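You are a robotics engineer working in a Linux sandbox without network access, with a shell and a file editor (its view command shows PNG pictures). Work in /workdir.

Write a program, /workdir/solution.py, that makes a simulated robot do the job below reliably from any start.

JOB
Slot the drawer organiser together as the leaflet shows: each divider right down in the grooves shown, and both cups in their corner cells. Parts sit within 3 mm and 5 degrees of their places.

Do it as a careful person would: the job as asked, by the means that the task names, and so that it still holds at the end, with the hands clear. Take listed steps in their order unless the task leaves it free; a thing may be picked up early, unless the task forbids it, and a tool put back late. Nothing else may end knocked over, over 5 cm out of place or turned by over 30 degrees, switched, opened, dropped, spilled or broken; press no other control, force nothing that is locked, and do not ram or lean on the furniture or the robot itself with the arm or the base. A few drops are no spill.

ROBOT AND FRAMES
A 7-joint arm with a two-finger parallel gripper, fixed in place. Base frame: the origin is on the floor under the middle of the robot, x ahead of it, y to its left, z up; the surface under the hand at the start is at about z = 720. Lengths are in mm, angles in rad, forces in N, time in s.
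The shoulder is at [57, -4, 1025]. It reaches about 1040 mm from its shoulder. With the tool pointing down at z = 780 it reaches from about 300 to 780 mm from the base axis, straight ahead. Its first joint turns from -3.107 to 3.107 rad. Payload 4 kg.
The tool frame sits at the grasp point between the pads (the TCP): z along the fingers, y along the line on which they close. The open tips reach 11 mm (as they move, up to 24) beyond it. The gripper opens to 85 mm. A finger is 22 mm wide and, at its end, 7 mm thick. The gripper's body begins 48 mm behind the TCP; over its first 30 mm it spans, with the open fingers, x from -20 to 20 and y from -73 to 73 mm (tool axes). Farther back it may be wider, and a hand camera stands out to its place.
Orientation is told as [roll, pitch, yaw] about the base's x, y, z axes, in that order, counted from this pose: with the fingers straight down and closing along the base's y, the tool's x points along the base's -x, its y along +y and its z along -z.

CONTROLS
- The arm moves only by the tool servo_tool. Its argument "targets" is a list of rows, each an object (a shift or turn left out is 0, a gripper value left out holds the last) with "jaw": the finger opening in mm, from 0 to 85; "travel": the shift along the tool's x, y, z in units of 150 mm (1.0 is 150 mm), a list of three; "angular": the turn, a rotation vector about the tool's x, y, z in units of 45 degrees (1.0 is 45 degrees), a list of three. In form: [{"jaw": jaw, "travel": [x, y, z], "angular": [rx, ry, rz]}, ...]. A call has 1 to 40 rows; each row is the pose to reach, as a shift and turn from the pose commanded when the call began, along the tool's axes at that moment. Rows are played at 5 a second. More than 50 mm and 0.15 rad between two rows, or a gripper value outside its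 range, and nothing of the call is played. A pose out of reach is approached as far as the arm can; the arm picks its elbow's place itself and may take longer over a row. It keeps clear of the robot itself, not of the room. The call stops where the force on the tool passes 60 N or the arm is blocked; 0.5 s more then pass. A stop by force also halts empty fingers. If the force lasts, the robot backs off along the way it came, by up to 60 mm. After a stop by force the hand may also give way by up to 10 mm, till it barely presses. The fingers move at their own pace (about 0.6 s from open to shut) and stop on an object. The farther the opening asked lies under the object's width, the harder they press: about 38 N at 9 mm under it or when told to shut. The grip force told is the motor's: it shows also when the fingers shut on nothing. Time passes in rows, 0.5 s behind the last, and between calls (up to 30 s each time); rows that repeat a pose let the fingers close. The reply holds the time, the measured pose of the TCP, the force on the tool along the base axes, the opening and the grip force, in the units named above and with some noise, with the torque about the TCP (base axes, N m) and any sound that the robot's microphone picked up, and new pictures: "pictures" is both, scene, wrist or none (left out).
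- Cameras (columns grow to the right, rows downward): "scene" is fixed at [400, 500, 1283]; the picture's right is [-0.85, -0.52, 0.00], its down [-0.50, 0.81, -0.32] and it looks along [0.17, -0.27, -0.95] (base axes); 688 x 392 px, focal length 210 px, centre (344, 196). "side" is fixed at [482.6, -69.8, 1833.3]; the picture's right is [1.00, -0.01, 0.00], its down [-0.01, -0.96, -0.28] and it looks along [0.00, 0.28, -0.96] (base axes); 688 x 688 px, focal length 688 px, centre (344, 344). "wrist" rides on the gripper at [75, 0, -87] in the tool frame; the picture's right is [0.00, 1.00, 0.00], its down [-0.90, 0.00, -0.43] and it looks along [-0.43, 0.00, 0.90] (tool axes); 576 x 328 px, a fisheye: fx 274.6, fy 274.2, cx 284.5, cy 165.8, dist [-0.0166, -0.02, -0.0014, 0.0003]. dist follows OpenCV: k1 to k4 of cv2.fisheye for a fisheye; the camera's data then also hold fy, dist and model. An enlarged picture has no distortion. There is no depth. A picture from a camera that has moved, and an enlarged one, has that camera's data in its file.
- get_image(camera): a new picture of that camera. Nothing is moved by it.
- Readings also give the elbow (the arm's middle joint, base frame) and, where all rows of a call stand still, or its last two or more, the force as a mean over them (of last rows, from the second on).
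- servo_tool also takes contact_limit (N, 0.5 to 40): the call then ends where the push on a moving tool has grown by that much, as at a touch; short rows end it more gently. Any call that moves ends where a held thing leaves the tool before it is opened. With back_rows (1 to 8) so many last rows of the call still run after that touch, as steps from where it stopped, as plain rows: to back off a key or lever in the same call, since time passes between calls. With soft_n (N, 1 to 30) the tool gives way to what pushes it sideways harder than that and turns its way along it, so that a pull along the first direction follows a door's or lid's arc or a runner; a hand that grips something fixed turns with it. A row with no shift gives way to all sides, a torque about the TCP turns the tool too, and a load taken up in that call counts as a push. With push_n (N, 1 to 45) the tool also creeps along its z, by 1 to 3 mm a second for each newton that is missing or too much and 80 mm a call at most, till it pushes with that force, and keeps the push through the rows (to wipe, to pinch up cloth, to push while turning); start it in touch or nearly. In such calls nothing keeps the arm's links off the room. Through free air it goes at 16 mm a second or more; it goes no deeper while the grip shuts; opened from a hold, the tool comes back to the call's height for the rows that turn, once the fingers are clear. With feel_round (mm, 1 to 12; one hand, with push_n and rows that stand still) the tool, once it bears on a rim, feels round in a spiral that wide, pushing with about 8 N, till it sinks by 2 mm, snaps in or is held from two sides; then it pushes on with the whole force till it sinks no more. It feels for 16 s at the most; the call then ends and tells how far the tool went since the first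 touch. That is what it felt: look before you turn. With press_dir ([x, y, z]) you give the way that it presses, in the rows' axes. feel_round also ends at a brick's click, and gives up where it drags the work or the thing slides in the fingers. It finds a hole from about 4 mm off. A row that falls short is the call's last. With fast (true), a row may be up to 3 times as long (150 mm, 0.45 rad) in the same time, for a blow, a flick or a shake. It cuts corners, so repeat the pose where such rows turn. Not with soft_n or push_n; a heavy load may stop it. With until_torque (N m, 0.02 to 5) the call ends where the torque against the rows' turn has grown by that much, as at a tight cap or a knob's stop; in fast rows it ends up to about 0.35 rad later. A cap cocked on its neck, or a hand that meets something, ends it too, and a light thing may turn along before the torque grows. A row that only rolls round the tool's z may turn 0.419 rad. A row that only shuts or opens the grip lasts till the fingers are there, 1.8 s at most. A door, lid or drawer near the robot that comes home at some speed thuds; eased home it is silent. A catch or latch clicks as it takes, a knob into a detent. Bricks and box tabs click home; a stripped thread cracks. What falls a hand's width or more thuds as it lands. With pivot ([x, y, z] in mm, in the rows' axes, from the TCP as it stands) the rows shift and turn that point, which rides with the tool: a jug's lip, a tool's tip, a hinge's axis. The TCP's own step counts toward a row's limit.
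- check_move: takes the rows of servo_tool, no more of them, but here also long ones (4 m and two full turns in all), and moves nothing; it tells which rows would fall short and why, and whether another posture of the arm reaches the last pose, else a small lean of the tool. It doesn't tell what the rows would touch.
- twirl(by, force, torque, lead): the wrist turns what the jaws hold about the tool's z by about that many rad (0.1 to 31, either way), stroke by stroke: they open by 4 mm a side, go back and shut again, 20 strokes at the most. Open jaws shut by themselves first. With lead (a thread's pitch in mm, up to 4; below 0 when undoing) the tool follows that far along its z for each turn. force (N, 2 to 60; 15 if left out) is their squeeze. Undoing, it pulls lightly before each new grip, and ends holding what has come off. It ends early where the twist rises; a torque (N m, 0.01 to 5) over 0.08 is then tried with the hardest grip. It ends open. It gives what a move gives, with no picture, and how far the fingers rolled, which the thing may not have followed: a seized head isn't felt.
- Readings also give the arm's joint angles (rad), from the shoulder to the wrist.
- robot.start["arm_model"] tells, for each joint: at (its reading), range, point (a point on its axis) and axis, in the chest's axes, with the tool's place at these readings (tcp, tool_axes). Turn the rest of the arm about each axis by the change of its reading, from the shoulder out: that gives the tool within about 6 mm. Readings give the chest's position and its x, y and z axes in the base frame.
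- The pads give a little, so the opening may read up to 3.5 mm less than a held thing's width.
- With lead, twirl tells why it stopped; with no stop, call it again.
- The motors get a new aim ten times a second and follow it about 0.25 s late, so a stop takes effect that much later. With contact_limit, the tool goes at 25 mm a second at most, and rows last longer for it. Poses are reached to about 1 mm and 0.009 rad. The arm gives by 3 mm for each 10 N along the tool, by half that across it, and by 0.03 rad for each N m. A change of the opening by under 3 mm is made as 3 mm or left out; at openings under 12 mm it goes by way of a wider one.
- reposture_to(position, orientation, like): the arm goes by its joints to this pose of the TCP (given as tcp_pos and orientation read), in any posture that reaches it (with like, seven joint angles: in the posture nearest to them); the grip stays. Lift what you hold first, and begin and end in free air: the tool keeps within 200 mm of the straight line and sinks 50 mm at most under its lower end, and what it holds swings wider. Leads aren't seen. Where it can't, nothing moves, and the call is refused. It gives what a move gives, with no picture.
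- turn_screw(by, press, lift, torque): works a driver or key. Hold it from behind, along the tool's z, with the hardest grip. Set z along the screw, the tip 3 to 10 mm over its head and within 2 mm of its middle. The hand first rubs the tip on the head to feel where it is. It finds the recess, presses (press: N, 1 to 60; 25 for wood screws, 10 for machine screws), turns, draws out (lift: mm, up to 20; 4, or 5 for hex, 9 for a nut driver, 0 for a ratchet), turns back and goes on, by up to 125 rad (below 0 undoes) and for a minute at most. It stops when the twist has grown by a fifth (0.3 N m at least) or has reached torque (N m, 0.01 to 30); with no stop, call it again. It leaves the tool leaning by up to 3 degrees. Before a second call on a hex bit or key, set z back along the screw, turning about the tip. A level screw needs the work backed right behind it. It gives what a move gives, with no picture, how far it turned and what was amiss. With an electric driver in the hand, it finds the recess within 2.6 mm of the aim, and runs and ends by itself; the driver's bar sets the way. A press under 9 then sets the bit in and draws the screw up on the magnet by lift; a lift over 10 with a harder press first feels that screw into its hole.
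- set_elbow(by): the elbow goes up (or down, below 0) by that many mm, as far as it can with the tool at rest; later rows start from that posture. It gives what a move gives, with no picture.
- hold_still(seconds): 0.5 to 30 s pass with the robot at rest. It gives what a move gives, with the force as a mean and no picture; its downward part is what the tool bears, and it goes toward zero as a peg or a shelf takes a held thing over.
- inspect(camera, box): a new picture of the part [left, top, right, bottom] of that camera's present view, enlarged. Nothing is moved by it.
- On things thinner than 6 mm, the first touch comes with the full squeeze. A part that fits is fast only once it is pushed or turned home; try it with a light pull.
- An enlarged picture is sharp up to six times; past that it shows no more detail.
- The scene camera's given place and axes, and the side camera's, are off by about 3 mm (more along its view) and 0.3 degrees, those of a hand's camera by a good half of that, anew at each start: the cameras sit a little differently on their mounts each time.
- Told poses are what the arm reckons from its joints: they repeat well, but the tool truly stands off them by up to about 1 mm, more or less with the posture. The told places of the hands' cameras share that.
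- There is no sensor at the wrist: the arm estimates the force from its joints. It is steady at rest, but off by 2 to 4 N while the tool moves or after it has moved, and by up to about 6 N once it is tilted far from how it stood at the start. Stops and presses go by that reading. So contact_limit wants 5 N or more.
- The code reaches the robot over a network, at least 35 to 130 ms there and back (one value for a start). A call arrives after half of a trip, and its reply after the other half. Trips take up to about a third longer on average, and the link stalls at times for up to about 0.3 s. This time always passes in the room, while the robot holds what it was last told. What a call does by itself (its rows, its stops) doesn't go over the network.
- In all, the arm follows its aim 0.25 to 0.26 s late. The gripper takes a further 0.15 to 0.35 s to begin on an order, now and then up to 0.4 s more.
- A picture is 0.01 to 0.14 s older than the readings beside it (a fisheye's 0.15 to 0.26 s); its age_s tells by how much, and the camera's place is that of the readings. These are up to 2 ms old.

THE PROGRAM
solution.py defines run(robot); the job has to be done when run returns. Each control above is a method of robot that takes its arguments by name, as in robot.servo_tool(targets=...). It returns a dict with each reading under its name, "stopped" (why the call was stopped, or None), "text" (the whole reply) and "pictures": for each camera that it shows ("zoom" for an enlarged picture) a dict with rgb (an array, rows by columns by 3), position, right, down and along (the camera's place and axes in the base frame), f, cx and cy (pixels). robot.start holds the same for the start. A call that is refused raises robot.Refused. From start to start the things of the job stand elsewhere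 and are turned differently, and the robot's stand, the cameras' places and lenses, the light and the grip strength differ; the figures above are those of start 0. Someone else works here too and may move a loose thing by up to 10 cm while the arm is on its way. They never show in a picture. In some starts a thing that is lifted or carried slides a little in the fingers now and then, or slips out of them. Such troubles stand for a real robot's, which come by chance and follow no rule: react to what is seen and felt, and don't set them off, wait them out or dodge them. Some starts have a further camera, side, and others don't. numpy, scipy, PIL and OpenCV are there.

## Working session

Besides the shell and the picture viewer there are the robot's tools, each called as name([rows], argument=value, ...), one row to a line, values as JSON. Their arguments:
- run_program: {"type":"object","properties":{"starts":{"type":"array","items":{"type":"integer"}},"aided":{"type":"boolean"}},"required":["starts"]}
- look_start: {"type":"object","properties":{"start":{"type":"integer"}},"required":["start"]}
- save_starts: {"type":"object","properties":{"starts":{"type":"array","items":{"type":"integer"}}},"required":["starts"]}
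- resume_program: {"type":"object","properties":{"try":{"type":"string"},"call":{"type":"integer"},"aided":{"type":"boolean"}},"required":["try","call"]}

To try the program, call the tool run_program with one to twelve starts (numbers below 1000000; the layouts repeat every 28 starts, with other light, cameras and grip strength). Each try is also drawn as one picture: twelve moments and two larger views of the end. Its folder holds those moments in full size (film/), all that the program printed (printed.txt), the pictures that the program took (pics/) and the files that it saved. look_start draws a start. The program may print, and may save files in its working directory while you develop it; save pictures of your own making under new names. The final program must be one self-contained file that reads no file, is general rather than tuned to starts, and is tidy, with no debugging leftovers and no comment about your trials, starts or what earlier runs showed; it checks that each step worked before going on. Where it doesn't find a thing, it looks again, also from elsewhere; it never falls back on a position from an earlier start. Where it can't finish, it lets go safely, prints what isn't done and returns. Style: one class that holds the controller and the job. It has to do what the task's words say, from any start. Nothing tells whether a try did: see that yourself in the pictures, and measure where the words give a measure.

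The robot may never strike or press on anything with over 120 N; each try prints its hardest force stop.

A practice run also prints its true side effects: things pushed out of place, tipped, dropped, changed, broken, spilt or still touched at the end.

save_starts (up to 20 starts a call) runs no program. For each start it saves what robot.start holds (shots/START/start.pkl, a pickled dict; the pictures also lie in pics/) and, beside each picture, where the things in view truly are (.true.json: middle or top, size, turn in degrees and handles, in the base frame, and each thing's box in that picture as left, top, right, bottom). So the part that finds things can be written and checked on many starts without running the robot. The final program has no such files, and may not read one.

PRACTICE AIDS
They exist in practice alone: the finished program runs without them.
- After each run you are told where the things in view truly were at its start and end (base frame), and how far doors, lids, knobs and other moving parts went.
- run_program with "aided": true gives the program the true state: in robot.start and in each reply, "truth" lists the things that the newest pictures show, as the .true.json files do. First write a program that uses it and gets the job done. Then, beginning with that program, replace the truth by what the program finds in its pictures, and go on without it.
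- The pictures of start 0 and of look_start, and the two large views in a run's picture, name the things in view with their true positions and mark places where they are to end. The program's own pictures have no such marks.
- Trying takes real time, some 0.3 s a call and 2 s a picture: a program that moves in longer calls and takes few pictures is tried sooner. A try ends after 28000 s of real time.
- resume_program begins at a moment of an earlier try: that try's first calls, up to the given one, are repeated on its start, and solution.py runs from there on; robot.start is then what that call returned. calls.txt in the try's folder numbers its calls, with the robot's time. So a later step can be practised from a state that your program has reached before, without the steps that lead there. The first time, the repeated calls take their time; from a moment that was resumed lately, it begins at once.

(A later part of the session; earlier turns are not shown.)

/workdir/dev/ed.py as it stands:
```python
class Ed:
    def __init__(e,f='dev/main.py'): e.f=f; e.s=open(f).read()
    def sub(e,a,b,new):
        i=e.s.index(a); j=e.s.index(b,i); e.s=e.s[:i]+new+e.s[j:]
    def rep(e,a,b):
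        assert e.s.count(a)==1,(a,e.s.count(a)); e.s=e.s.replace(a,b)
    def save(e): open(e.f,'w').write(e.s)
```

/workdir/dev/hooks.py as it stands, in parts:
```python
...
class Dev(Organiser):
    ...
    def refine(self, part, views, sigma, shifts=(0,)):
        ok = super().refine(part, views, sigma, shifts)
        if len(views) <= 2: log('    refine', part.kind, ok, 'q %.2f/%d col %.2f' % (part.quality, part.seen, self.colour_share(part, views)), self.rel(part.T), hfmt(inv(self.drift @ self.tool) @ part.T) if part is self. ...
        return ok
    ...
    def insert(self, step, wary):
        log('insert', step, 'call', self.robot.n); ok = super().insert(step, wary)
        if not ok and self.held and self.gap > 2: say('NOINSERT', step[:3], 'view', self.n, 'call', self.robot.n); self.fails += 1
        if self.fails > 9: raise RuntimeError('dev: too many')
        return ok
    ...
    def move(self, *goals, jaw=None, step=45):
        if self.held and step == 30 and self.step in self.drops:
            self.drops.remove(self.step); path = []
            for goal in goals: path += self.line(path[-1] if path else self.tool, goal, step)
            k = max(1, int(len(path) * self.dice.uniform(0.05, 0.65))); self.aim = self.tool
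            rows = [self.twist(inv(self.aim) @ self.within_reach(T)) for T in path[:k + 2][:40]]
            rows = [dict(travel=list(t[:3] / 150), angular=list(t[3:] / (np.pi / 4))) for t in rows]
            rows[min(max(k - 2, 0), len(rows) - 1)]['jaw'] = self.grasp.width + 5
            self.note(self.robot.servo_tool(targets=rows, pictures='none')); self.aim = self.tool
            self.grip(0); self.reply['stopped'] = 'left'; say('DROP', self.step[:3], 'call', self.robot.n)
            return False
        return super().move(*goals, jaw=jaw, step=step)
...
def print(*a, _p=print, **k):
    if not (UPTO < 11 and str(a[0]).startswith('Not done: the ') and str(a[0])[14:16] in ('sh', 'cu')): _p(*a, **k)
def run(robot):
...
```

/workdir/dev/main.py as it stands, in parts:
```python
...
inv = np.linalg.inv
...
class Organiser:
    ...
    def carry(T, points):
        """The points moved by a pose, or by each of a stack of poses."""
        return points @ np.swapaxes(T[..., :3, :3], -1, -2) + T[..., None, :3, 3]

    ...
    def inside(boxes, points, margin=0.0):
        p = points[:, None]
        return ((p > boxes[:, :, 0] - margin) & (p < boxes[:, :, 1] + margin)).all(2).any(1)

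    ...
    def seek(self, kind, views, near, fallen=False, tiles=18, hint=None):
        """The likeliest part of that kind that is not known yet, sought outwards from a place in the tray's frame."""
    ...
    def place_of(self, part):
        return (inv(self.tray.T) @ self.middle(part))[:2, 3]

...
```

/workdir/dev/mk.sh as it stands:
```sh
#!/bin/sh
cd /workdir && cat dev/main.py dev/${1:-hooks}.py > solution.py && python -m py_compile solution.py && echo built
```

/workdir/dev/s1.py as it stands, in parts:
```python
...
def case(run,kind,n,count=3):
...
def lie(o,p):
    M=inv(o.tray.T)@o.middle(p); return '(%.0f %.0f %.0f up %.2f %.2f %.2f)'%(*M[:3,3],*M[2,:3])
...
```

run_program(starts=[196,197,198,199,200,201,202,203,204,205], aided=true)

```text
start 196: the program ran to its end; ended at 530 s after 197 calls; force stops 0; side effects: none; picture: runs/026_start196/film.png
truly, at the start (base frame, mm): long divider middle [439.0, 100.0, 752.0], turned -45.0 degrees; cross divider middle [373.0, 356.0, 752.0], turned -45.0 degrees; square cup middle [290.0, 550.0, 752.0], turned -63.0 degrees; long divider middle [629.0, 289.0, 752.0], turned -45.0 degrees; cross divider middle [695.0, 33.0, 752.0], turned -45.0 degrees; square cup middle [867.0, 15.0, 759.0], turned 126.0 degrees; short divider middle [378.0, 435.0, 752.0], turned -45.0 degrees; short divider middle [297.0, 353.0, 752.0], turned -45.0 degrees; short divider middle [774.0, 39.0, 752.0], turned -45.0 degrees; short divider middle [693.0, -43.0, 752.0], turned -45.0 degrees; short divider middle [732.0, -81.0, 752.0], turned -45.0 degrees; bamboo drawer tray middle [534.0, 194.0, 754.0], turned -45.0 degrees; organiser kit board middle [534.0, 194.0, 732.0], turned -45.0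 degrees; organiser leaflet middle [817.0, 370.0, 853.0], turned -46.0 degrees
truly, at the end (base frame, mm): long divider middle [511.0, 172.0, 757.0], turned -45.0 degrees; cross divider middle [614.0, 116.0, 757.0], turned -45.0 degrees; square cup middle [290.0, 550.0, 752.0], turned -62.0 degrees; long divider middle [558.0, 218.0, 757.0], turned -45.0 degrees; cross divider middle [571.0, 160.0, 757.0], turned -45.0 degrees; square cup middle [867.0, 15.0, 759.0], turned 126.0 degrees; short divider middle [378.0, 435.0, 752.0], turned -45.0 degrees; short divider middle [297.0, 354.0, 752.0], turned -45.0 degrees; short divider middle [774.0, 39.0, 752.0], turned -45.0 degrees; short divider middle [693.0, -43.0, 752.0], turned -45.0 degrees; short divider middle [732.0, -81.0, 752.0], turned -45.0 degrees; bamboo drawer tray middle [535.0, 194.0, 754.0], turned -45.0 degrees; organiser kit board middle [534.0, 194.0, 732.0], turned -45.0 degrees; organiser leaflet middle [817.0, 370.0, 853.0], turned -46.0 degrees
truly, parts that move: vice handle turns from 0 (shut) to 4900 (open) degrees: 0 at the start, 0 to 0 on the way, 0 at the end
DROP ('long', 0, -33) call 24
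seek long v11 (21 -83 1 up 0.13 0.02 0.99) q 0.70 677s
seek long v14 (21 -83 1 up 0.13 0.01 0.99) q 0.68 77s
DROP ('cross', 112.1, 0) call 110
seek cross v36 (-250 0 -33 up -0.00 -0.91 -0.42) q 0.85 7s
seek cross v39 (-250 0 -33 up -0.01 -0.91 -0.41) q 0.80 9s
STOP 132 stopped in row 5: the held thing left the tool; the commanded pose is now the measured one
SOUND 132 ['heard: thud']
setdown cross (-340 -98 -41 up -0.00 -1.00 0.00) call 132
seek cross v43 (-214 -3 -30 up 0.01 0.99 -0.14) q 0.82 5s
seek cross v46 (-214 -3 -30 up -0.01 -0.99 -0.14) q 0.84 9s
setdown cross (-340 -86 -41 up -0.00 -1.00 0.00) call 159
setdown cross (-117 -50 20 up 0.00 -0.00 1.00) call 174
Stopped: dev: enough.
tilts [('squar', 15)]
placed 4 views 56 real 1131

start 197: the program ran to its end; ended at 417 s after 172 calls; force stops 0; side effects: none; picture: runs/026_start197/film.png
truly, at the start (base frame, mm): long divider middle [368.0, 241.0, 752.0], turned -45.0 degrees; cross divider middle [302.0, 497.0, 752.0], turned -45.0 degrees; square cup middle [285.0, 653.0, 759.0], turned 108.0 degrees; long divider middle [558.0, 431.0, 752.0], turned -45.0 degrees; cross divider middle [624.0, 175.0, 752.0], turned -45.0 degrees; square cup middle [750.0, 134.0, 759.0], turned -45.0 degrees; short divider middle [308.0, 576.0, 752.0], turned -45.0 degrees; short divider middle [226.0, 495.0, 752.0], turned -45.0 degrees; short divider middle [704.0, 180.0, 752.0], turned -45.0 degrees; short divider middle [622.0, 99.0, 752.0], turned -45.0 degrees; short divider middle [661.0, 60.0, 752.0], turned -45.0 degrees; bamboo drawer tray middle [463.0, 336.0, 754.0], turned -45.0 degrees; organiser kit board middle [463.0, 336.0, 732.0], turned -45.0 degrees
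truly, at the end (base frame, mm): long divider middle [441.0, 313.0, 757.0], turned -45.0 degrees; cross divider middle [543.0, 258.0, 757.0], turned -45.0 degrees; square cup middle [285.0, 653.0, 759.0], turned 108.0 degrees; long divider middle [487.0, 359.0, 757.0], turned -45.0 degrees; cross divider middle [500.0, 301.0, 757.0], turned -45.0 degrees; square cup middle [750.0, 134.0, 759.0], turned -45.0 degrees; short divider middle [308.0, 576.0, 752.0], turned -45.0 degrees; short divider middle [226.0, 495.0, 752.0], turned -45.0 degrees; short divider middle [704.0, 180.0, 752.0], turned -45.0 degrees; short divider middle [622.0, 99.0, 752.0], turned -45.0 degrees; short divider middle [661.0, 60.0, 752.0], turned -45.0 degrees; bamboo drawer tray middle [464.0, 336.0, 754.0], turned -45.0 degrees; organiser kit board middle [463.0, 336.0, 732.0], turned -45.0 degrees; organiser leaflet middle [704.0, 540.0, 853.0], turned -46.0 degrees
DROP ('long', 0, -33) call 24
seek long v11 (0 -101 20 up -0.00 0.00 1.00) q 0.77 178s
seek long v14 (0 -101 20 up -0.00 0.00 1.00) q 0.69 263s
DROP ('cross', 50.2, 0) call 89
seek cross v30 (206 1 -25 up -0.00 -0.00 1.00) q 0.78 22s
seek cross v33 (206 1 -25 up 0.00 0.00 1.00) q 0.83 33s
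NOINSERT ('cross', 112.1, 0) view 44 call 145
Stopped: dev: enough.
tilts []
placed 4 views 52 real 811

start 198: the program ran to its end; ended at 503 s after 191 calls; force stops 0; side effects: none; picture: runs/026_start198/film.png
truly, at the start (base frame, mm): long divider middle [404.0, 276.0, 752.0], turned -45.0 degrees; cross divider middle [337.0, 532.0, 752.0], turned -45.0 degrees; square cup middle [243.0, 704.0, 754.0], turned 91.0 degrees; long divider middle [593.0, 466.0, 752.0], turned -45.0 degrees; cross divider middle [660.0, 210.0, 752.0], turned -45.0 degrees; square cup middle [785.0, 170.0, 759.0], turned -45.0 degrees; short divider middle [343.0, 612.0, 752.0], turned -45.0 degrees; short divider middle [262.0, 530.0, 752.0], turned -45.0 degrees; short divider middle [739.0, 216.0, 752.0], turned -45.0 degrees; short divider middle [658.0, 134.0, 752.0], turned -45.0 degrees; short divider middle [697.0, 95.0, 752.0], turned -45.0 degrees; bamboo drawer tray middle [499.0, 371.0, 754.0], turned -45.0 degrees; organiser kit board middle [499.0, 371.0, 732.0], turned -45.0 degrees
truly, at the end (base frame, mm): long divider middle [476.0, 349.0, 757.0], turned -45.0 degrees; cross divider middle [579.0, 293.0, 757.0], turned -45.0 degrees; square cup middle [242.0, 704.0, 754.0], turned 91.0 degrees; long divider middle [523.0, 395.0, 757.0], turned -45.0 degrees; cross divider middle [535.0, 337.0, 757.0], turned 135.0 degrees; square cup middle [785.0, 170.0, 759.0], turned -45.0 degrees; short divider middle [343.0, 612.0, 752.0], turned -45.0 degrees; short divider middle [262.0, 530.0, 752.0], turned -45.0 degrees; short divider middle [739.0, 216.0, 752.0], turned -45.0 degrees; short divider middle [658.0, 134.0, 752.0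], turned -45.0 degrees; short divider middle [697.0, 95.0, 752.0], turned -45.0 degrees; bamboo drawer tray middle [499.0, 371.0, 754.0], turned -45.0 degrees; organiser kit board middle [499.0, 371.0, 732.0], turned -45.0 degrees; organiser leaflet middle [705.0, 612.0, 853.0], turned -53.0 degrees
truly, parts that move: vice handle turns from 0 (shut) to 4900 (open) degrees: 0 at the start, 0 to 0 on the way, 0 at the end
DROP ('long', 0, -33) call 24
seek long v11 (-0 -131 -28 up -0.00 1.00 0.02) q 0.76 115s
seek long v14 (-0 -131 -28 up -0.00 1.00 -0.01) q 0.71 271s
setdown long (-338 -30 -40 up -0.00 1.00 0.00) call 52
setdown long (-323 -64 -25 up -0.00 -0.00 1.00) call 67
DROP ('cross', 50.2, 0) call 120
seek cross v34 (198 1 -32 up -0.00 -0.81 0.58) q 0.83 23s
seek cross v37 (198 1 -31 up -0.01 -0.81 0.59) q 0.80 26s
setdown cross (-22 -53 20 up -0.00 -0.00 1.00) call 147
Stopped: dev: enough.
tilts [('squar', 12)]
placed 4 views 51 real 903

start 199: the program ran to its end; ended at 404 s after 159 calls; force stops 0; side effects: none; picture: runs/026_start199/film.png
truly, at the start (base frame, mm): long divider middle [439.0, 241.0, 752.0], turned -45.0 degrees; cross divider middle [373.0, 497.0, 752.0], turned -45.0 degrees; square cup middle [333.0, 637.0, 759.0], turned -79.0 degrees; long divider middle [629.0, 430.0, 752.0], turned -45.0 degrees; cross divider middle [695.0, 175.0, 752.0], turned -45.0 degrees; square cup middle [830.0, 126.0, 759.0], turned -68.0 degrees; short divider middle [378.0, 576.0, 752.0], turned -45.0 degrees; short divider middle [297.0, 495.0, 752.0], turned -45.0 degrees; short divider middle [774.0, 180.0, 752.0], turned -45.0 degrees; short divider middle [693.0, 99.0, 752.0], turned -45.0 degrees; short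 divider middle [732.0, 60.0, 752.0], turned -45.0 degrees; bamboo drawer tray middle [534.0, 336.0, 754.0], turned -45.0 degrees; organiser kit board middle [534.0, 336.0, 732.0], turned -45.0 degrees
truly, at the end (base frame, mm): long divider middle [511.0, 313.0, 757.0], turned -45.0 degrees; cross divider middle [614.0, 257.0, 757.0], turned -45.0 degrees; square cup middle [333.0, 637.0, 759.0], turned -79.0 degrees; long divider middle [557.0, 360.0, 757.0], turned -45.0 degrees; cross divider middle [570.0, 301.0, 757.0], turned -45.0 degrees; square cup middle [830.0, 126.0, 759.0], turned -68.0 degrees; short divider middle [378.0, 576.0, 752.0], turned -45.0 degrees; short divider middle [297.0, 495.0, 752.0], turned -45.0 degrees; short divider middle [774.0, 180.0, 752.0], turned -45.0 degrees; short divider middle [693.0, 99.0, 752.0], turned -45.0 degrees; short divider middle [732.0, 60.0, 752.0], turned -45.0 degrees; bamboo drawer tray middle [534.0, 336.0, 754.0], turned -45.0 degrees; organiser kit board middle [534.0, 336.0, 732.0], turned -45.0 degrees; organiser leaflet middle [807.0, 488.0, 853.0], turned -42.0 degrees
truly, parts that move: vice handle turns from 0 (shut) to 4900 (open) degrees: 0 at the start, 0 to 0 on the way, 0 at the end
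DROP ('long', 0, 33) call 45
seek long v17 (-1 118 -25 up -0.00 -0.00 1.00) q 0.73 700s
seek long v20 (-1 118 -25 up -0.00 -0.00 1.00) q 0.69 60s
setdown long (-326 -92 -25 up 0.00 -0.00 1.00) call 73
DROP ('cross', 50.2, 0) call 103
seek cross v32 (220 1 -13 up 0.00 0.01 1.00) q 0.83 4s
seek cross v35 (220 1 -13 up -0.00 0.00 1.00) q 0.81 11s
Stopped: dev: enough.
tilts []
placed 4 views 47 real 1071

start 200: the program ran to its end; ended at 191 s after 58 calls; force stops 0; side effects: none; picture: runs/026_start200/film.png
truly, at the start (base frame, mm): long divider middle [439.0, 241.0, 752.0], turned -45.0 degrees; cross divider middle [373.0, 497.0, 752.0], turned -45.0 degrees; square cup middle [349.0, 632.0, 759.0], turned 180.0 degrees; long divider middle [629.0, 431.0, 752.0], turned -45.0 degrees; cross divider middle [695.0, 175.0, 752.0], turned -45.0 degrees; square cup middle [860.0, 126.0, 759.0], turned -123.0 degrees; short divider middle [378.0, 576.0, 752.0], turned -45.0 degrees; short divider middle [297.0, 495.0, 752.0], turned -45.0 degrees; short divider middle [774.0, 180.0, 752.0], turned -45.0 degrees; short divider middle [693.0, 99.0, 752.0], turned -45.0 degrees; short divider middle [732.0, 60.0, 752.0], turned -45.0 degrees; orange t-shirt middle [901.0, -85.0, 764.0], its own corners (two of the hem, then the upper outer ends) [[840.0, -157.0, 723.0], [895.0, -65.0, 722.0], [935.0, -233.0, 732.0], [810.0, -92.0, 721.0]], the middle of its top edge [1001.0, -30.0, 725.0], 12% lying open
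truly, at the end (base frame, mm): long divider middle [511.0, 312.0, 757.0], turned -45.0 degrees; cross divider middle [373.0, 497.0, 752.0], turned -45.0 degrees; square cup middle [349.0, 632.0, 759.0], turned 180.0 degrees; long divider middle [629.0, 431.0, 752.0], turned -45.0 degrees; cross divider middle [695.0, 175.0, 752.0], turned -45.0 degrees; square cup middle [860.0, 126.0, 759.0], turned -123.0 degrees; short divider middle [378.0, 576.0, 752.0], turned -45.0 degrees; short divider middle [297.0, 495.0, 752.0], turned -45.0 degrees; short divider middle [774.0, 180.0, 752.0], turned -45.0 degrees; short divider middle [693.0, 99.0, 752.0], turned -45.0 degrees; short divider middle [732.0, 60.0, 752.0], turned -45.0 degrees; bamboo drawer tray middle [534.0, 335.0, 754.0], turned -45.0 degrees; organiser kit board middle [534.0, 336.0, 732.0], turned -45.0 degrees; organiser leaflet middle [719.0, 594.0, 853.0], turned -58.0 degrees
STOP 43 stopped in row 7: the held thing left the tool; the commanded pose is now the measured one
seek long v17 (0 -33 -20 up 0.00 -0.00 1.00) q 0.77 220s
seek long v20 (0 -33 -20 up 0.00 0.00 1.00) q 0.85 107s
drag False (0 -33 -20 up 0.00 0.00 1.00) -> (0 -33 -20 up 0.00 0.00 1.00) call 57
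NEIGHBOUR call 57
Stopped: there is no way to grip a long.
Not done: the long part at 0, 33 mm in the tray.
Not done: the cross part at 50, 0 mm in the tray.
Not done: the cross part at 112, 0 mm in the tray.
tilts []
placed 1 views 20 real 580

start 201: the program ran to its end; ended at 552 s after 226 calls; force stops 0; side effects: none; picture: runs/026_start201/film.png
truly, at the start (base frame, mm): long divider middle [404.0, 276.0, 752.0], turned -45.0 degrees; cross divider middle [337.0, 532.0, 752.0], turned -45.0 degrees; square cup middle [313.0, 672.0, 759.0], turned -51.0 degrees; long divider middle [593.0, 466.0, 752.0], turned -45.0 degrees; cross divider middle [660.0, 210.0, 752.0], turned -45.0 degrees; square cup middle [818.0, 152.0, 759.0], turned -72.0 degrees; short divider middle [343.0, 612.0, 752.0], turned -45.0 degrees; short divider middle [262.0, 530.0, 752.0], turned -45.0 degrees; short divider middle [739.0, 216.0, 752.0], turned -45.0 degrees; short divider middle [658.0, 134.0, 752.0], turned -45.0 degrees; short divider middle [697.0, 95.0, 752.0], turned -45.0 degrees; bamboo drawer tray middle [499.0, 371.0, 754.0], turned -45.0 degrees; organiser kit board middle [499.0, 371.0, 732.0], turned -45.0 degrees
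truly, at the end (base frame, mm): long divider middle [476.0, 348.0, 757.0], turned -45.0 degrees; cross divider middle [579.0, 292.0, 757.0], turned -45.0 degrees; square cup middle [313.0, 672.0, 759.0], turned -51.0 degrees; long divider middle [523.0, 394.0, 757.0], turned -45.0 degrees; cross divider middle [535.0, 336.0, 757.0], turned -45.0 degrees; square cup middle [818.0, 152.0, 759.0], turned -72.0 degrees; short divider middle [343.0, 612.0, 752.0], turned -45.0 degrees; short divider middle [262.0, 530.0, 752.0], turned -45.0 degrees; short divider middle [739.0, 216.0, 752.0], turned -45.0 degrees; short divider middle [658.0, 134.0, 752.0], turned -45.0 degrees; short divider middle [697.0, 95.0, 752.0], turned -45.0 degrees; bamboo drawer tray middle [499.0, 371.0, 754.0], turned -45.0 degrees; organiser kit board middle [499.0, 371.0, 732.0], turned -45.0 degrees; organiser leaflet middle [658.0, 596.0, 853.0], turned -43.0 degrees
truly, parts that move: vice handle turns from 0 (shut) to 4900 (open) degrees: 0 at the start, 0 to 0 on the way, 0 at the end
DROP ('long', 0, -33) call 24
seek long v11 (2 -134 -28 up -0.00 1.00 0.02) q 0.70 492s
seek long v14 (1 -134 -28 up -0.00 1.00 0.03) q 0.68 71s
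setdown long (-97 -42 5 up -0.00 1.00 0.00) call 51
setdown long (-322 -90 -25 up 0.00 0.00 1.00) call 66
SLID 21 long 0.58 -6.3
NOINSERT ('long', 0, -33) view 21 call 79
SLID 38 cross 0.76 -3.1
NOINSERT ('cross', 50.2, 0) view 38 call 136
STOP 169 stopped in row 4: the held thing left the tool; the commanded pose is now the measured one
seek cross v50 (-228 -0 -25 up -0.00 -0.00 1.00) q 0.83 6s
seek cross v53 (-228 -0 -25 up -0.00 -0.00 1.00) q 0.86 9s
DROP ('cross', 112.1, 0) call 191
seek cross v57 (3 -1 20 up -0.01 0.02 1.00) q 0.82 14s
seek cross v60 (3 -1 20 up -0.00 0.00 1.00) q 0.78 12s
Stopped: dev: enough.
tilts []
placed 4 views 66 real 1068

start 202: the program ran to its end; ended at 502 s after 212 calls; force stops 0; side effects: none; picture: runs/026_start202/film.png
truly, at the start (base frame, mm): long divider middle [474.0, 135.0, 752.0], turned -45.0 degrees; cross divider middle [408.0, 391.0, 752.0], turned -45.0 degrees; square cup middle [355.0, 554.0, 759.0], turned 26.0 degrees; long divider middle [664.0, 324.0, 752.0], turned -45.0 degrees; cross divider middle [730.0, 68.0, 752.0], turned -45.0 degrees; square cup middle [933.0, -4.0, 752.0], turned 126.0 degrees; short divider middle [414.0, 470.0, 752.0], turned -45.0 degrees; short divider middle [332.0, 389.0, 752.0], turned -45.0 degrees; short divider middle [810.0, 74.0, 752.0], turned -45.0 degrees; short divider middle [728.0, -7.0, 752.0], turned -45.0 degrees; short divider middle [767.0, -46.0, 752.0], turned -45.0 degrees
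truly, at the end (base frame, mm): long divider middle [547.0, 207.0, 757.0], turned -45.0 degrees; cross divider middle [650.0, 151.0, 757.0], turned -45.0 degrees; square cup middle [355.0, 554.0, 759.0], turned 26.0 degrees; long divider middle [594.0, 253.0, 757.0], turned -45.0 degrees; cross divider middle [606.0, 194.0, 757.0], turned -45.0 degrees; square cup middle [934.0, -4.0, 752.0], turned 126.0 degrees; short divider middle [414.0, 470.0, 752.0], turned -45.0 degrees; short divider middle [333.0, 389.0, 752.0], turned -45.0 degrees; short divider middle [810.0, 74.0, 752.0], turned -45.0 degrees; short divider middle [729.0, -7.0, 752.0], turned -45.0 degrees; short divider middle [767.0, -46.0, 752.0], turned -45.0 degrees; bamboo drawer tray middle [570.0, 230.0, 754.0], turned -45.0 degrees; organiser kit board middle [570.0, 230.0, 732.0], turned -45.0 degrees; organiser leaflet middle [764.0, 474.0, 853.0], turned -36.0 degrees
DROP ('long', 0, 33) call 45
seek long v17 (-10 68 1 up -0.12 0.01 0.99) q 0.71 758s
seek long v20 (-10 68 1 up -0.12 0.00 0.99) q 0.69 79s
NOINSERT ('long', 0, 33) view 25 call 81
SLID 36 cross 0.95 4.7
NOINSERT ('cross', 50.2, 0) view 36 call 117
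DROP ('cross', 112.1, 0) call 157
seek cross v50 (-14 -1 21 up -0.01 0.04 1.00) q 0.69 64s
seek cross v53 (-14 -1 20 up -0.00 0.00 1.00) q 0.64 17s
SLID 56 cross 0.90 -6.2
NOINSERT ('cross', 112.1, 0) view 56 call 180
Stopped: dev: enough.
tilts [('squar', 15)]
placed 4 views 66 real 1252

start 203: the program ran to its end; ended at 434 s after 174 calls; force stops 0; side effects: none; picture: runs/026_start203/film.png
truly, at the start (base frame, mm): long divider middle [404.0, 276.0, 752.0], turned -45.0 degrees; cross divider middle [337.0, 532.0, 752.0], turned -45.0 degrees; square cup middle [265.0, 683.0, 759.0], turned 98.0 degrees; long divider middle [593.0, 466.0, 752.0], turned -45.0 degrees; cross divider middle [660.0, 210.0, 752.0], turned -45.0 degrees; square cup middle [879.0, 161.0, 753.0], turned 151.0 degrees; short divider middle [343.0, 612.0, 752.0], turned -45.0 degrees; short divider middle [262.0, 530.0, 752.0], turned -45.0 degrees; short divider middle [739.0, 216.0, 752.0], turned -45.0 degrees; short divider middle [658.0, 134.0, 752.0], turned -45.0 degrees; short divider middle [697.0, 95.0, 752.0], turned -45.0 degrees; orange t-shirt middle [866.0, -50.0, 764.0], its own corners (two of the hem, then the upper outer ends) [[805.0, -122.0, 723.0], [860.0, -30.0, 722.0], [900.0, -198.0, 732.0], [775.0, -57.0, 721.0]], the middle of its top edge [966.0, 5.0, 725.0], 12% lying open; bamboo drawer tray middle [499.0, 371.0, 754.0], turned -45.0 degrees
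truly, at the end (base frame, mm): long divider middle [476.0, 348.0, 757.0], turned -45.0 degrees; cross divider middle [579.0, 293.0, 757.0], turned -45.0 degrees; square cup middle [265.0, 683.0, 759.0], turned 98.0 degrees; long divider middle [523.0, 395.0, 757.0], turned -45.0 degrees; cross divider middle [535.0, 337.0, 757.0], turned -45.0 degrees; square cup middle [879.0, 161.0, 753.0], turned 150.0 degrees; short divider middle [343.0, 612.0, 752.0], turned -45.0 degrees; short divider middle [262.0, 530.0, 752.0], turned -45.0 degrees; short divider middle [739.0, 216.0, 752.0], turned -45.0 degrees; short divider middle [658.0, 134.0, 752.0], turned -45.0 degrees; short divider middle [697.0, 95.0, 752.0], turned -45.0 degrees; bamboo drawer tray middle [499.0, 371.0, 754.0], turned -45.0 degrees; organiser kit board middle [499.0, 371.0, 732.0], turned -45.0 degrees; organiser leaflet middle [705.0, 574.0, 853.0], turned -36.0 degrees
DROP ('long', 0, -33) call 24
seek long v11 (1 -115 -16 up -0.00 -0.34 0.94) q 0.80 76s
seek long v14 (1 -115 -16 up -0.00 -0.34 0.94) q 0.76 199s
setdown long (-316 -87 -25 up -0.00 -0.00 1.00) call 51
DROP ('cross', 112.1, 0) call 124
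seek cross v38 (-79 -2 20 up -0.00 0.00 1.00) q 0.83 23s
seek cross v41 (-79 -1 20 up -0.01 -0.00 1.00) q 0.79 55s
SLID 44 cross 0.59 -2.7
NOINSERT ('cross', 112.1, 0) view 44 call 147
Stopped: dev: enough.
tilts [('squar', 18)]
placed 4 views 52 real 802

start 204: the program ran to its end; ended at 485 s after 202 calls; force stops 0; side effects: none; picture: runs/026_start204/film.png
truly, at the start (base frame, mm): long divider middle [404.0, 206.0, 752.0], turned -45.0 degrees; cross divider middle [337.0, 462.0, 752.0], turned -45.0 degrees; square cup middle [327.0, 626.0, 759.0], turned -36.0 degrees; long divider middle [593.0, 395.0, 752.0], turned -45.0 degrees; cross divider middle [660.0, 139.0, 752.0], turned -45.0 degrees; square cup middle [840.0, 92.0, 759.0], turned -141.0 degrees; short divider middle [343.0, 541.0, 752.0], turned -45.0 degrees; short divider middle [262.0, 460.0, 752.0], turned -45.0 degrees; short divider middle [739.0, 145.0, 752.0], turned -45.0 degrees; short divider middle [658.0, 63.0, 752.0], turned -45.0 degrees; short divider middle [697.0, 25.0, 752.0], turned -45.0 degrees; bamboo drawer tray middle [499.0, 300.0, 754.0], turned -45.0 degrees; organiser kit board middle [499.0, 300.0, 732.0], turned -45.0 degrees
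truly, at the end (base frame, mm): long divider middle [476.0, 278.0, 757.0], turned -45.0 degrees; cross divider middle [578.0, 223.0, 757.0], turned -45.0 degrees; square cup middle [327.0, 626.0, 759.0], turned -36.0 degrees; long divider middle [522.0, 325.0, 757.0], turned -45.0 degrees; cross divider middle [534.0, 266.0, 757.0], turned -45.0 degrees; square cup middle [840.0, 92.0, 759.0], turned -141.0 degrees; short divider middle [343.0, 541.0, 752.0], turned -45.0 degrees; short divider middle [262.0, 460.0, 752.0], turned -45.0 degrees; short divider middle [739.0, 145.0, 752.0], turned -45.0 degrees; short divider middle [658.0, 64.0, 752.0], turned -45.0 degrees; short divider middle [697.0, 25.0, 752.0], turned -45.0 degrees; bamboo drawer tray middle [499.0, 301.0, 754.0], turned -45.0 degrees; organiser kit board middle [499.0, 300.0, 732.0], turned -45.0 degrees; organiser leaflet middle [773.0, 508.0, 853.0], turned -41.0 degrees
NOINSERT ('long', 0, -33) view 12 call 37
DROP ('long', 0, 33) call 72
seek long v24 (-0 117 -25 up 0.00 -0.00 1.00) q 0.76 124s
seek long v27 (-0 118 -25 up 0.00 -0.00 1.00) q 0.72 106s
setdown long (-311 -87 -25 up 0.00 -0.00 1.00) call 100
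DROP ('cross', 50.2, 0) call 131
seek cross v39 (199 2 -32 up -0.01 -0.83 0.56) q 0.94 31s
seek cross v42 (198 2 -33 up -0.00 -0.88 0.47) q 0.73 32s
setdown cross (-121 -87 20 up -0.00 0.00 1.00) call 158
Stopped: dev: enough.
tilts []
placed 4 views 56 real 786

start 205: the program ran to its end; ended at 418 s after 166 calls; force stops 0; side effects: none; picture: runs/026_start205/film.png
truly, at the start (base frame, mm): long divider middle [368.0, 170.0, 752.0], turned -45.0 degrees; cross divider middle [302.0, 426.0, 752.0], turned -45.0 degrees; square cup middle [224.0, 608.0, 754.0], turned -6.0 degrees; long divider middle [587.0, 379.0, 740.0], turned 138.0 degrees; cross divider middle [624.0, 104.0, 752.0], turned -45.0 degrees; square cup middle [779.0, 66.0, 759.0], turned 168.0 degrees; short divider middle [308.0, 506.0, 752.0], turned -45.0 degrees; short divider middle [226.0, 424.0, 752.0], turned -45.0 degrees; short divider middle [704.0, 109.0, 752.0], turned -45.0 degrees; short divider middle [622.0, 28.0, 752.0], turned -45.0 degrees; short divider middle [661.0, -11.0, 752.0], turned -45.0 degrees; bamboo drawer tray middle [463.0, 265.0, 754.0], turned -45.0 degrees; organiser kit board middle [463.0, 265.0, 732.0], turned -45.0 degrees
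truly, at the end (base frame, mm): long divider middle [440.0, 242.0, 757.0], turned -45.0 degrees; cross divider middle [543.0, 187.0, 757.0], turned -45.0 degrees; square cup middle [224.0, 609.0, 754.0], turned -6.0 degrees; long divider middle [486.0, 289.0, 757.0], turned -45.0 degrees; cross divider middle [499.0, 231.0, 757.0], turned -45.0 degrees; square cup middle [779.0, 66.0, 759.0], turned 168.0 degrees; short divider middle [308.0, 506.0, 752.0], turned -45.0 degrees; short divider middle [226.0, 424.0, 752.0], turned -45.0 degrees; short divider middle [704.0, 109.0, 752.0], turned -45.0 degrees; short divider middle [622.0, 28.0, 752.0], turned -45.0 degrees; short divider middle [661.0, -11.0, 752.0], turned -45.0 degrees; bamboo drawer tray middle [463.0, 265.0, 754.0], turned -45.0 degrees; organiser kit board middle [463.0, 265.0, 732.0], turned -45.0 degrees; organiser leaflet middle [755.0, 460.0, 853.0], turned -49.0 degrees
DROP ('long', 0, -33) call 24
seek long v11 (-7 -59 1 up -0.12 0.00 0.99) q 0.63 771s
seek long v14 (-7 -59 1 up -0.12 0.00 0.99) q 0.65 48s
DROP ('cross', 50.2, 0) call 90
FOLLOW 28 [-0.0 0.0 0.0 | -0.0 -0.0 0.00] 0.36
seek cross v30 (161 1 19 up 0.01 -0.07 1.00) q 0.74 59s
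seek cross v33 (161 2 19 up 0.01 -0.08 1.00) q 0.67 9s
SLID 42 cross 0.94 4.4
NOINSERT ('cross', 112.1, 0) view 42 call 134
Stopped: dev: enough.
tilts [('squar', 14)]
placed 4 views 52 real 1174
```

```bash
cd /workdir && export OMP_NUM_THREADS=1 OPENBLAS_NUM_THREADS=1; sed -n '/seated/,$p' runs/026_start200/log.txt | cut -c1-170 | head -20; cat > dev/q4.py <<'E'
from s1 import *
import main
run,kind,n=sys.argv[1],sys.argv[2],int(sys.argv[3])
o,vs,near,tr=case(run,kind,n,3); print(near,tr,[(p.kind,lie(o,p)) for p in o.parts if p.kind==kind])
bf=o.best_fit
def best_fit(*a):
    t=time.time(); p=bf(*a); print('  tile',p and (lie(o,p),round(p.quality,2),p.seen),'%.0fs'%(time.time()-t),flush=True); return p
o.best_fit=best_fit; t=time.time()
p=o.seek(kind,vs,near,True,int(sys.argv[4])); print(p and lie(o,p),time.time()-t)
E
python3 dev/q4.py 026_start200 long 15 1
```

```text
  seated True [-0.19 -0.24 -0.51 -0.56]
pick ('long', 0, 33, 0) call 36
  view 14 call 38 tool [0.7 134.0 39.4 | 0.1 0.8 -179.86] trayq 0.69/517 drift [-0.0 -0.6 -0.7 | 0.1 -0.0 0.01]
    refine long True q 0.91/252 col 0.95 [-0.7 134.3 -5.1 | 0.5 -0.0 -0.03] 
    play 40 11 {'contact_limit': 10} stop: None F [-0.4, 0.8, 0.5] gap 22.8 err [-0.6 0.3 -0.2 | 0.1 -0.1 0.32] q 
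  picked True 10.0 [0.6 0.0 3.3 | -0.0 0.1 -0.00]
insert ('long', 0, 33, 0) call 42
    play 43 7 {} stop: stopped in row 7: the held thing left th F [-1.3, -0.9, 0.0] gap 0.0 err [0.1 -0.6 -1.5 | 0.0 0.1 -0.00] q [ 0.7  1.2  0.2  0.3 -0.2  1.6 -1.4]
STOP 43 stopped in row 7: the held thing left the tool; the commanded pose is now the measured one
FORGET long (0 134 81 up 0.00 0.01 1.00) view 14 call 43
  view 15 call 46 tool [0.4 73.1 189.8 | -0.1 -0.1 -0.22] trayq 0.70/996 drift [0.4 0.2 0.2 | -0.0 0.0 0.01]
  view 16 call 48 tool [-2.3 92.9 189.7 | 4.5 3.5 -89.46] trayq 0.78/1160 drift [0.3 -0.8 -0.2 | 0.0 -0.0 0.07]
  view 17 call 50 tool [-0.4 74.8 189.7 | 0.3 0.2 179.74] trayq 0.65/986 drift [-0.7 0.4 0.3 | 0.0 -0.1 -0.04]
seek long v17 (0 -33 -20 up 0.00 -0.00 1.00) q 0.77 220s
  view 18 call 53 tool [0.5 -93.6 149.6 | 0.5 -0.2 -0.23] trayq 0.84/929 drift [0.8 0.1 -0.4 | -0.0 -0.0 -0.07]
  view 19 call 55 tool [-0.1 -32.8 149.4 | -0.4 -0.1 -89.71] trayq 0.86/1025 drift [0.3 -0.5 0.0 | 0.0 0.0 0.02]
  view 20 call 57 tool [-0.1 -93.6 149.5 | -0.2 -0.0 179.98] trayq 0.84/849 drift [-0.5 -0.1 -0.1 | -0.0 -0.1 -0.01]
seek long v20 (0 -33 -20 up 0.00 0.00 1.00) q 0.85 107s
pick ('long', 0, 33, 0) call 57
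    plan long (0 -33 -20 up 0.00 0.00 1.00) None 114s
[-0.77 80.3 ] [ -0.52 134.72 -24.99] [('long', '(0 -33 -20 up -0.00 -0.00 1.00)')]
  tile ('(-1 134 -25 up -0.00 0.00 1.00)', np.float64(0.72), 1406) 7s
  tile ('(-44 -26 -18 up -0.02 0.30 -0.95)', np.float64(0.43), 936) 15s
(-1 134 -25 up -0.00 0.00 1.00) 28.56350874900818
```

```bash
cd /workdir && export OMP_NUM_THREADS=1 OPENBLAS_NUM_THREADS=1 && cat > dev/e12.py <<'E'
import sys; sys.path.insert(0,'dev')
from ed import Ed
e=Ed('dev/main.py')
R=e.rep
R('''    @staticmethod
    def tip_length(gap):''','''    def overlaps(self, part):
        """True if the part would take up the room of a known one."""
        core = self.carry(part.T, self.models[part.kind].core)
        return any(self.inside(self.models[other.kind].boxes, self.carry(inv(other.T), core), 0.5).mean() > 0.3
                   for other in self.parts)

    @staticmethod
    def tip_length(gap):''')
R('''                if self.refine(part, views, sigma, (0, -4, 4)) and self.place_of(part)[1] < 200:
''','''                there = self.refine(part, views, sigma, (0, -4, 4))
                if there and self.place_of(part)[1] < 200 and not self.overlaps(part):
''')
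e.save()
E
python3 dev/e12.py; python3 dev/q4.py 026_start200 long 15 6; sed -i 's/^DROPS = .*/DROPS = ((4, 7), (7, 9))/; s/^UPTO = .*/UPTO = 9/; s/self.dice.uniform(0.05, 0.65)/self.dice.uniform(0.05, 0.8)/' dev/hooks.py; sed -i "s/in ('sh', 'cu'))/in ('sh', 'cu')[UPTO > 4:])/" dev/hooks.py; sh dev/mk.sh
```

```text
[-0.77 80.3 ] [ -0.52 134.72 -24.99] [('long', '(0 -33 -20 up -0.00 -0.00 1.00)')]
  tile ('(-1 134 -25 up -0.00 0.00 1.00)', np.float64(0.72), 1406) 7s
  tile ('(-43 -25 -13 up 0.08 0.30 0.95)', np.float64(0.4), 1028) 15s
  tile ('(43 -27 -20 up -0.02 0.31 0.95)', np.float64(0.42), 1053) 14s
  tile ('(-1 134 -25 up -0.00 0.00 1.00)', np.float64(0.72), 1404) 9s
  tile ('(-1 134 -25 up -0.00 0.00 1.00)', np.float64(0.72), 1402) 4s
  tile ('(-188 -81 14 up 0.13 -0.59 -0.80)', np.float64(0.16), 401) 15s
  tile ('(193 -80 11 up 0.00 0.53 -0.85)', np.float64(0.18), 426) 14s
(-1 134 -25 up -0.00 0.00 1.00) 100.02694058418274
built
```

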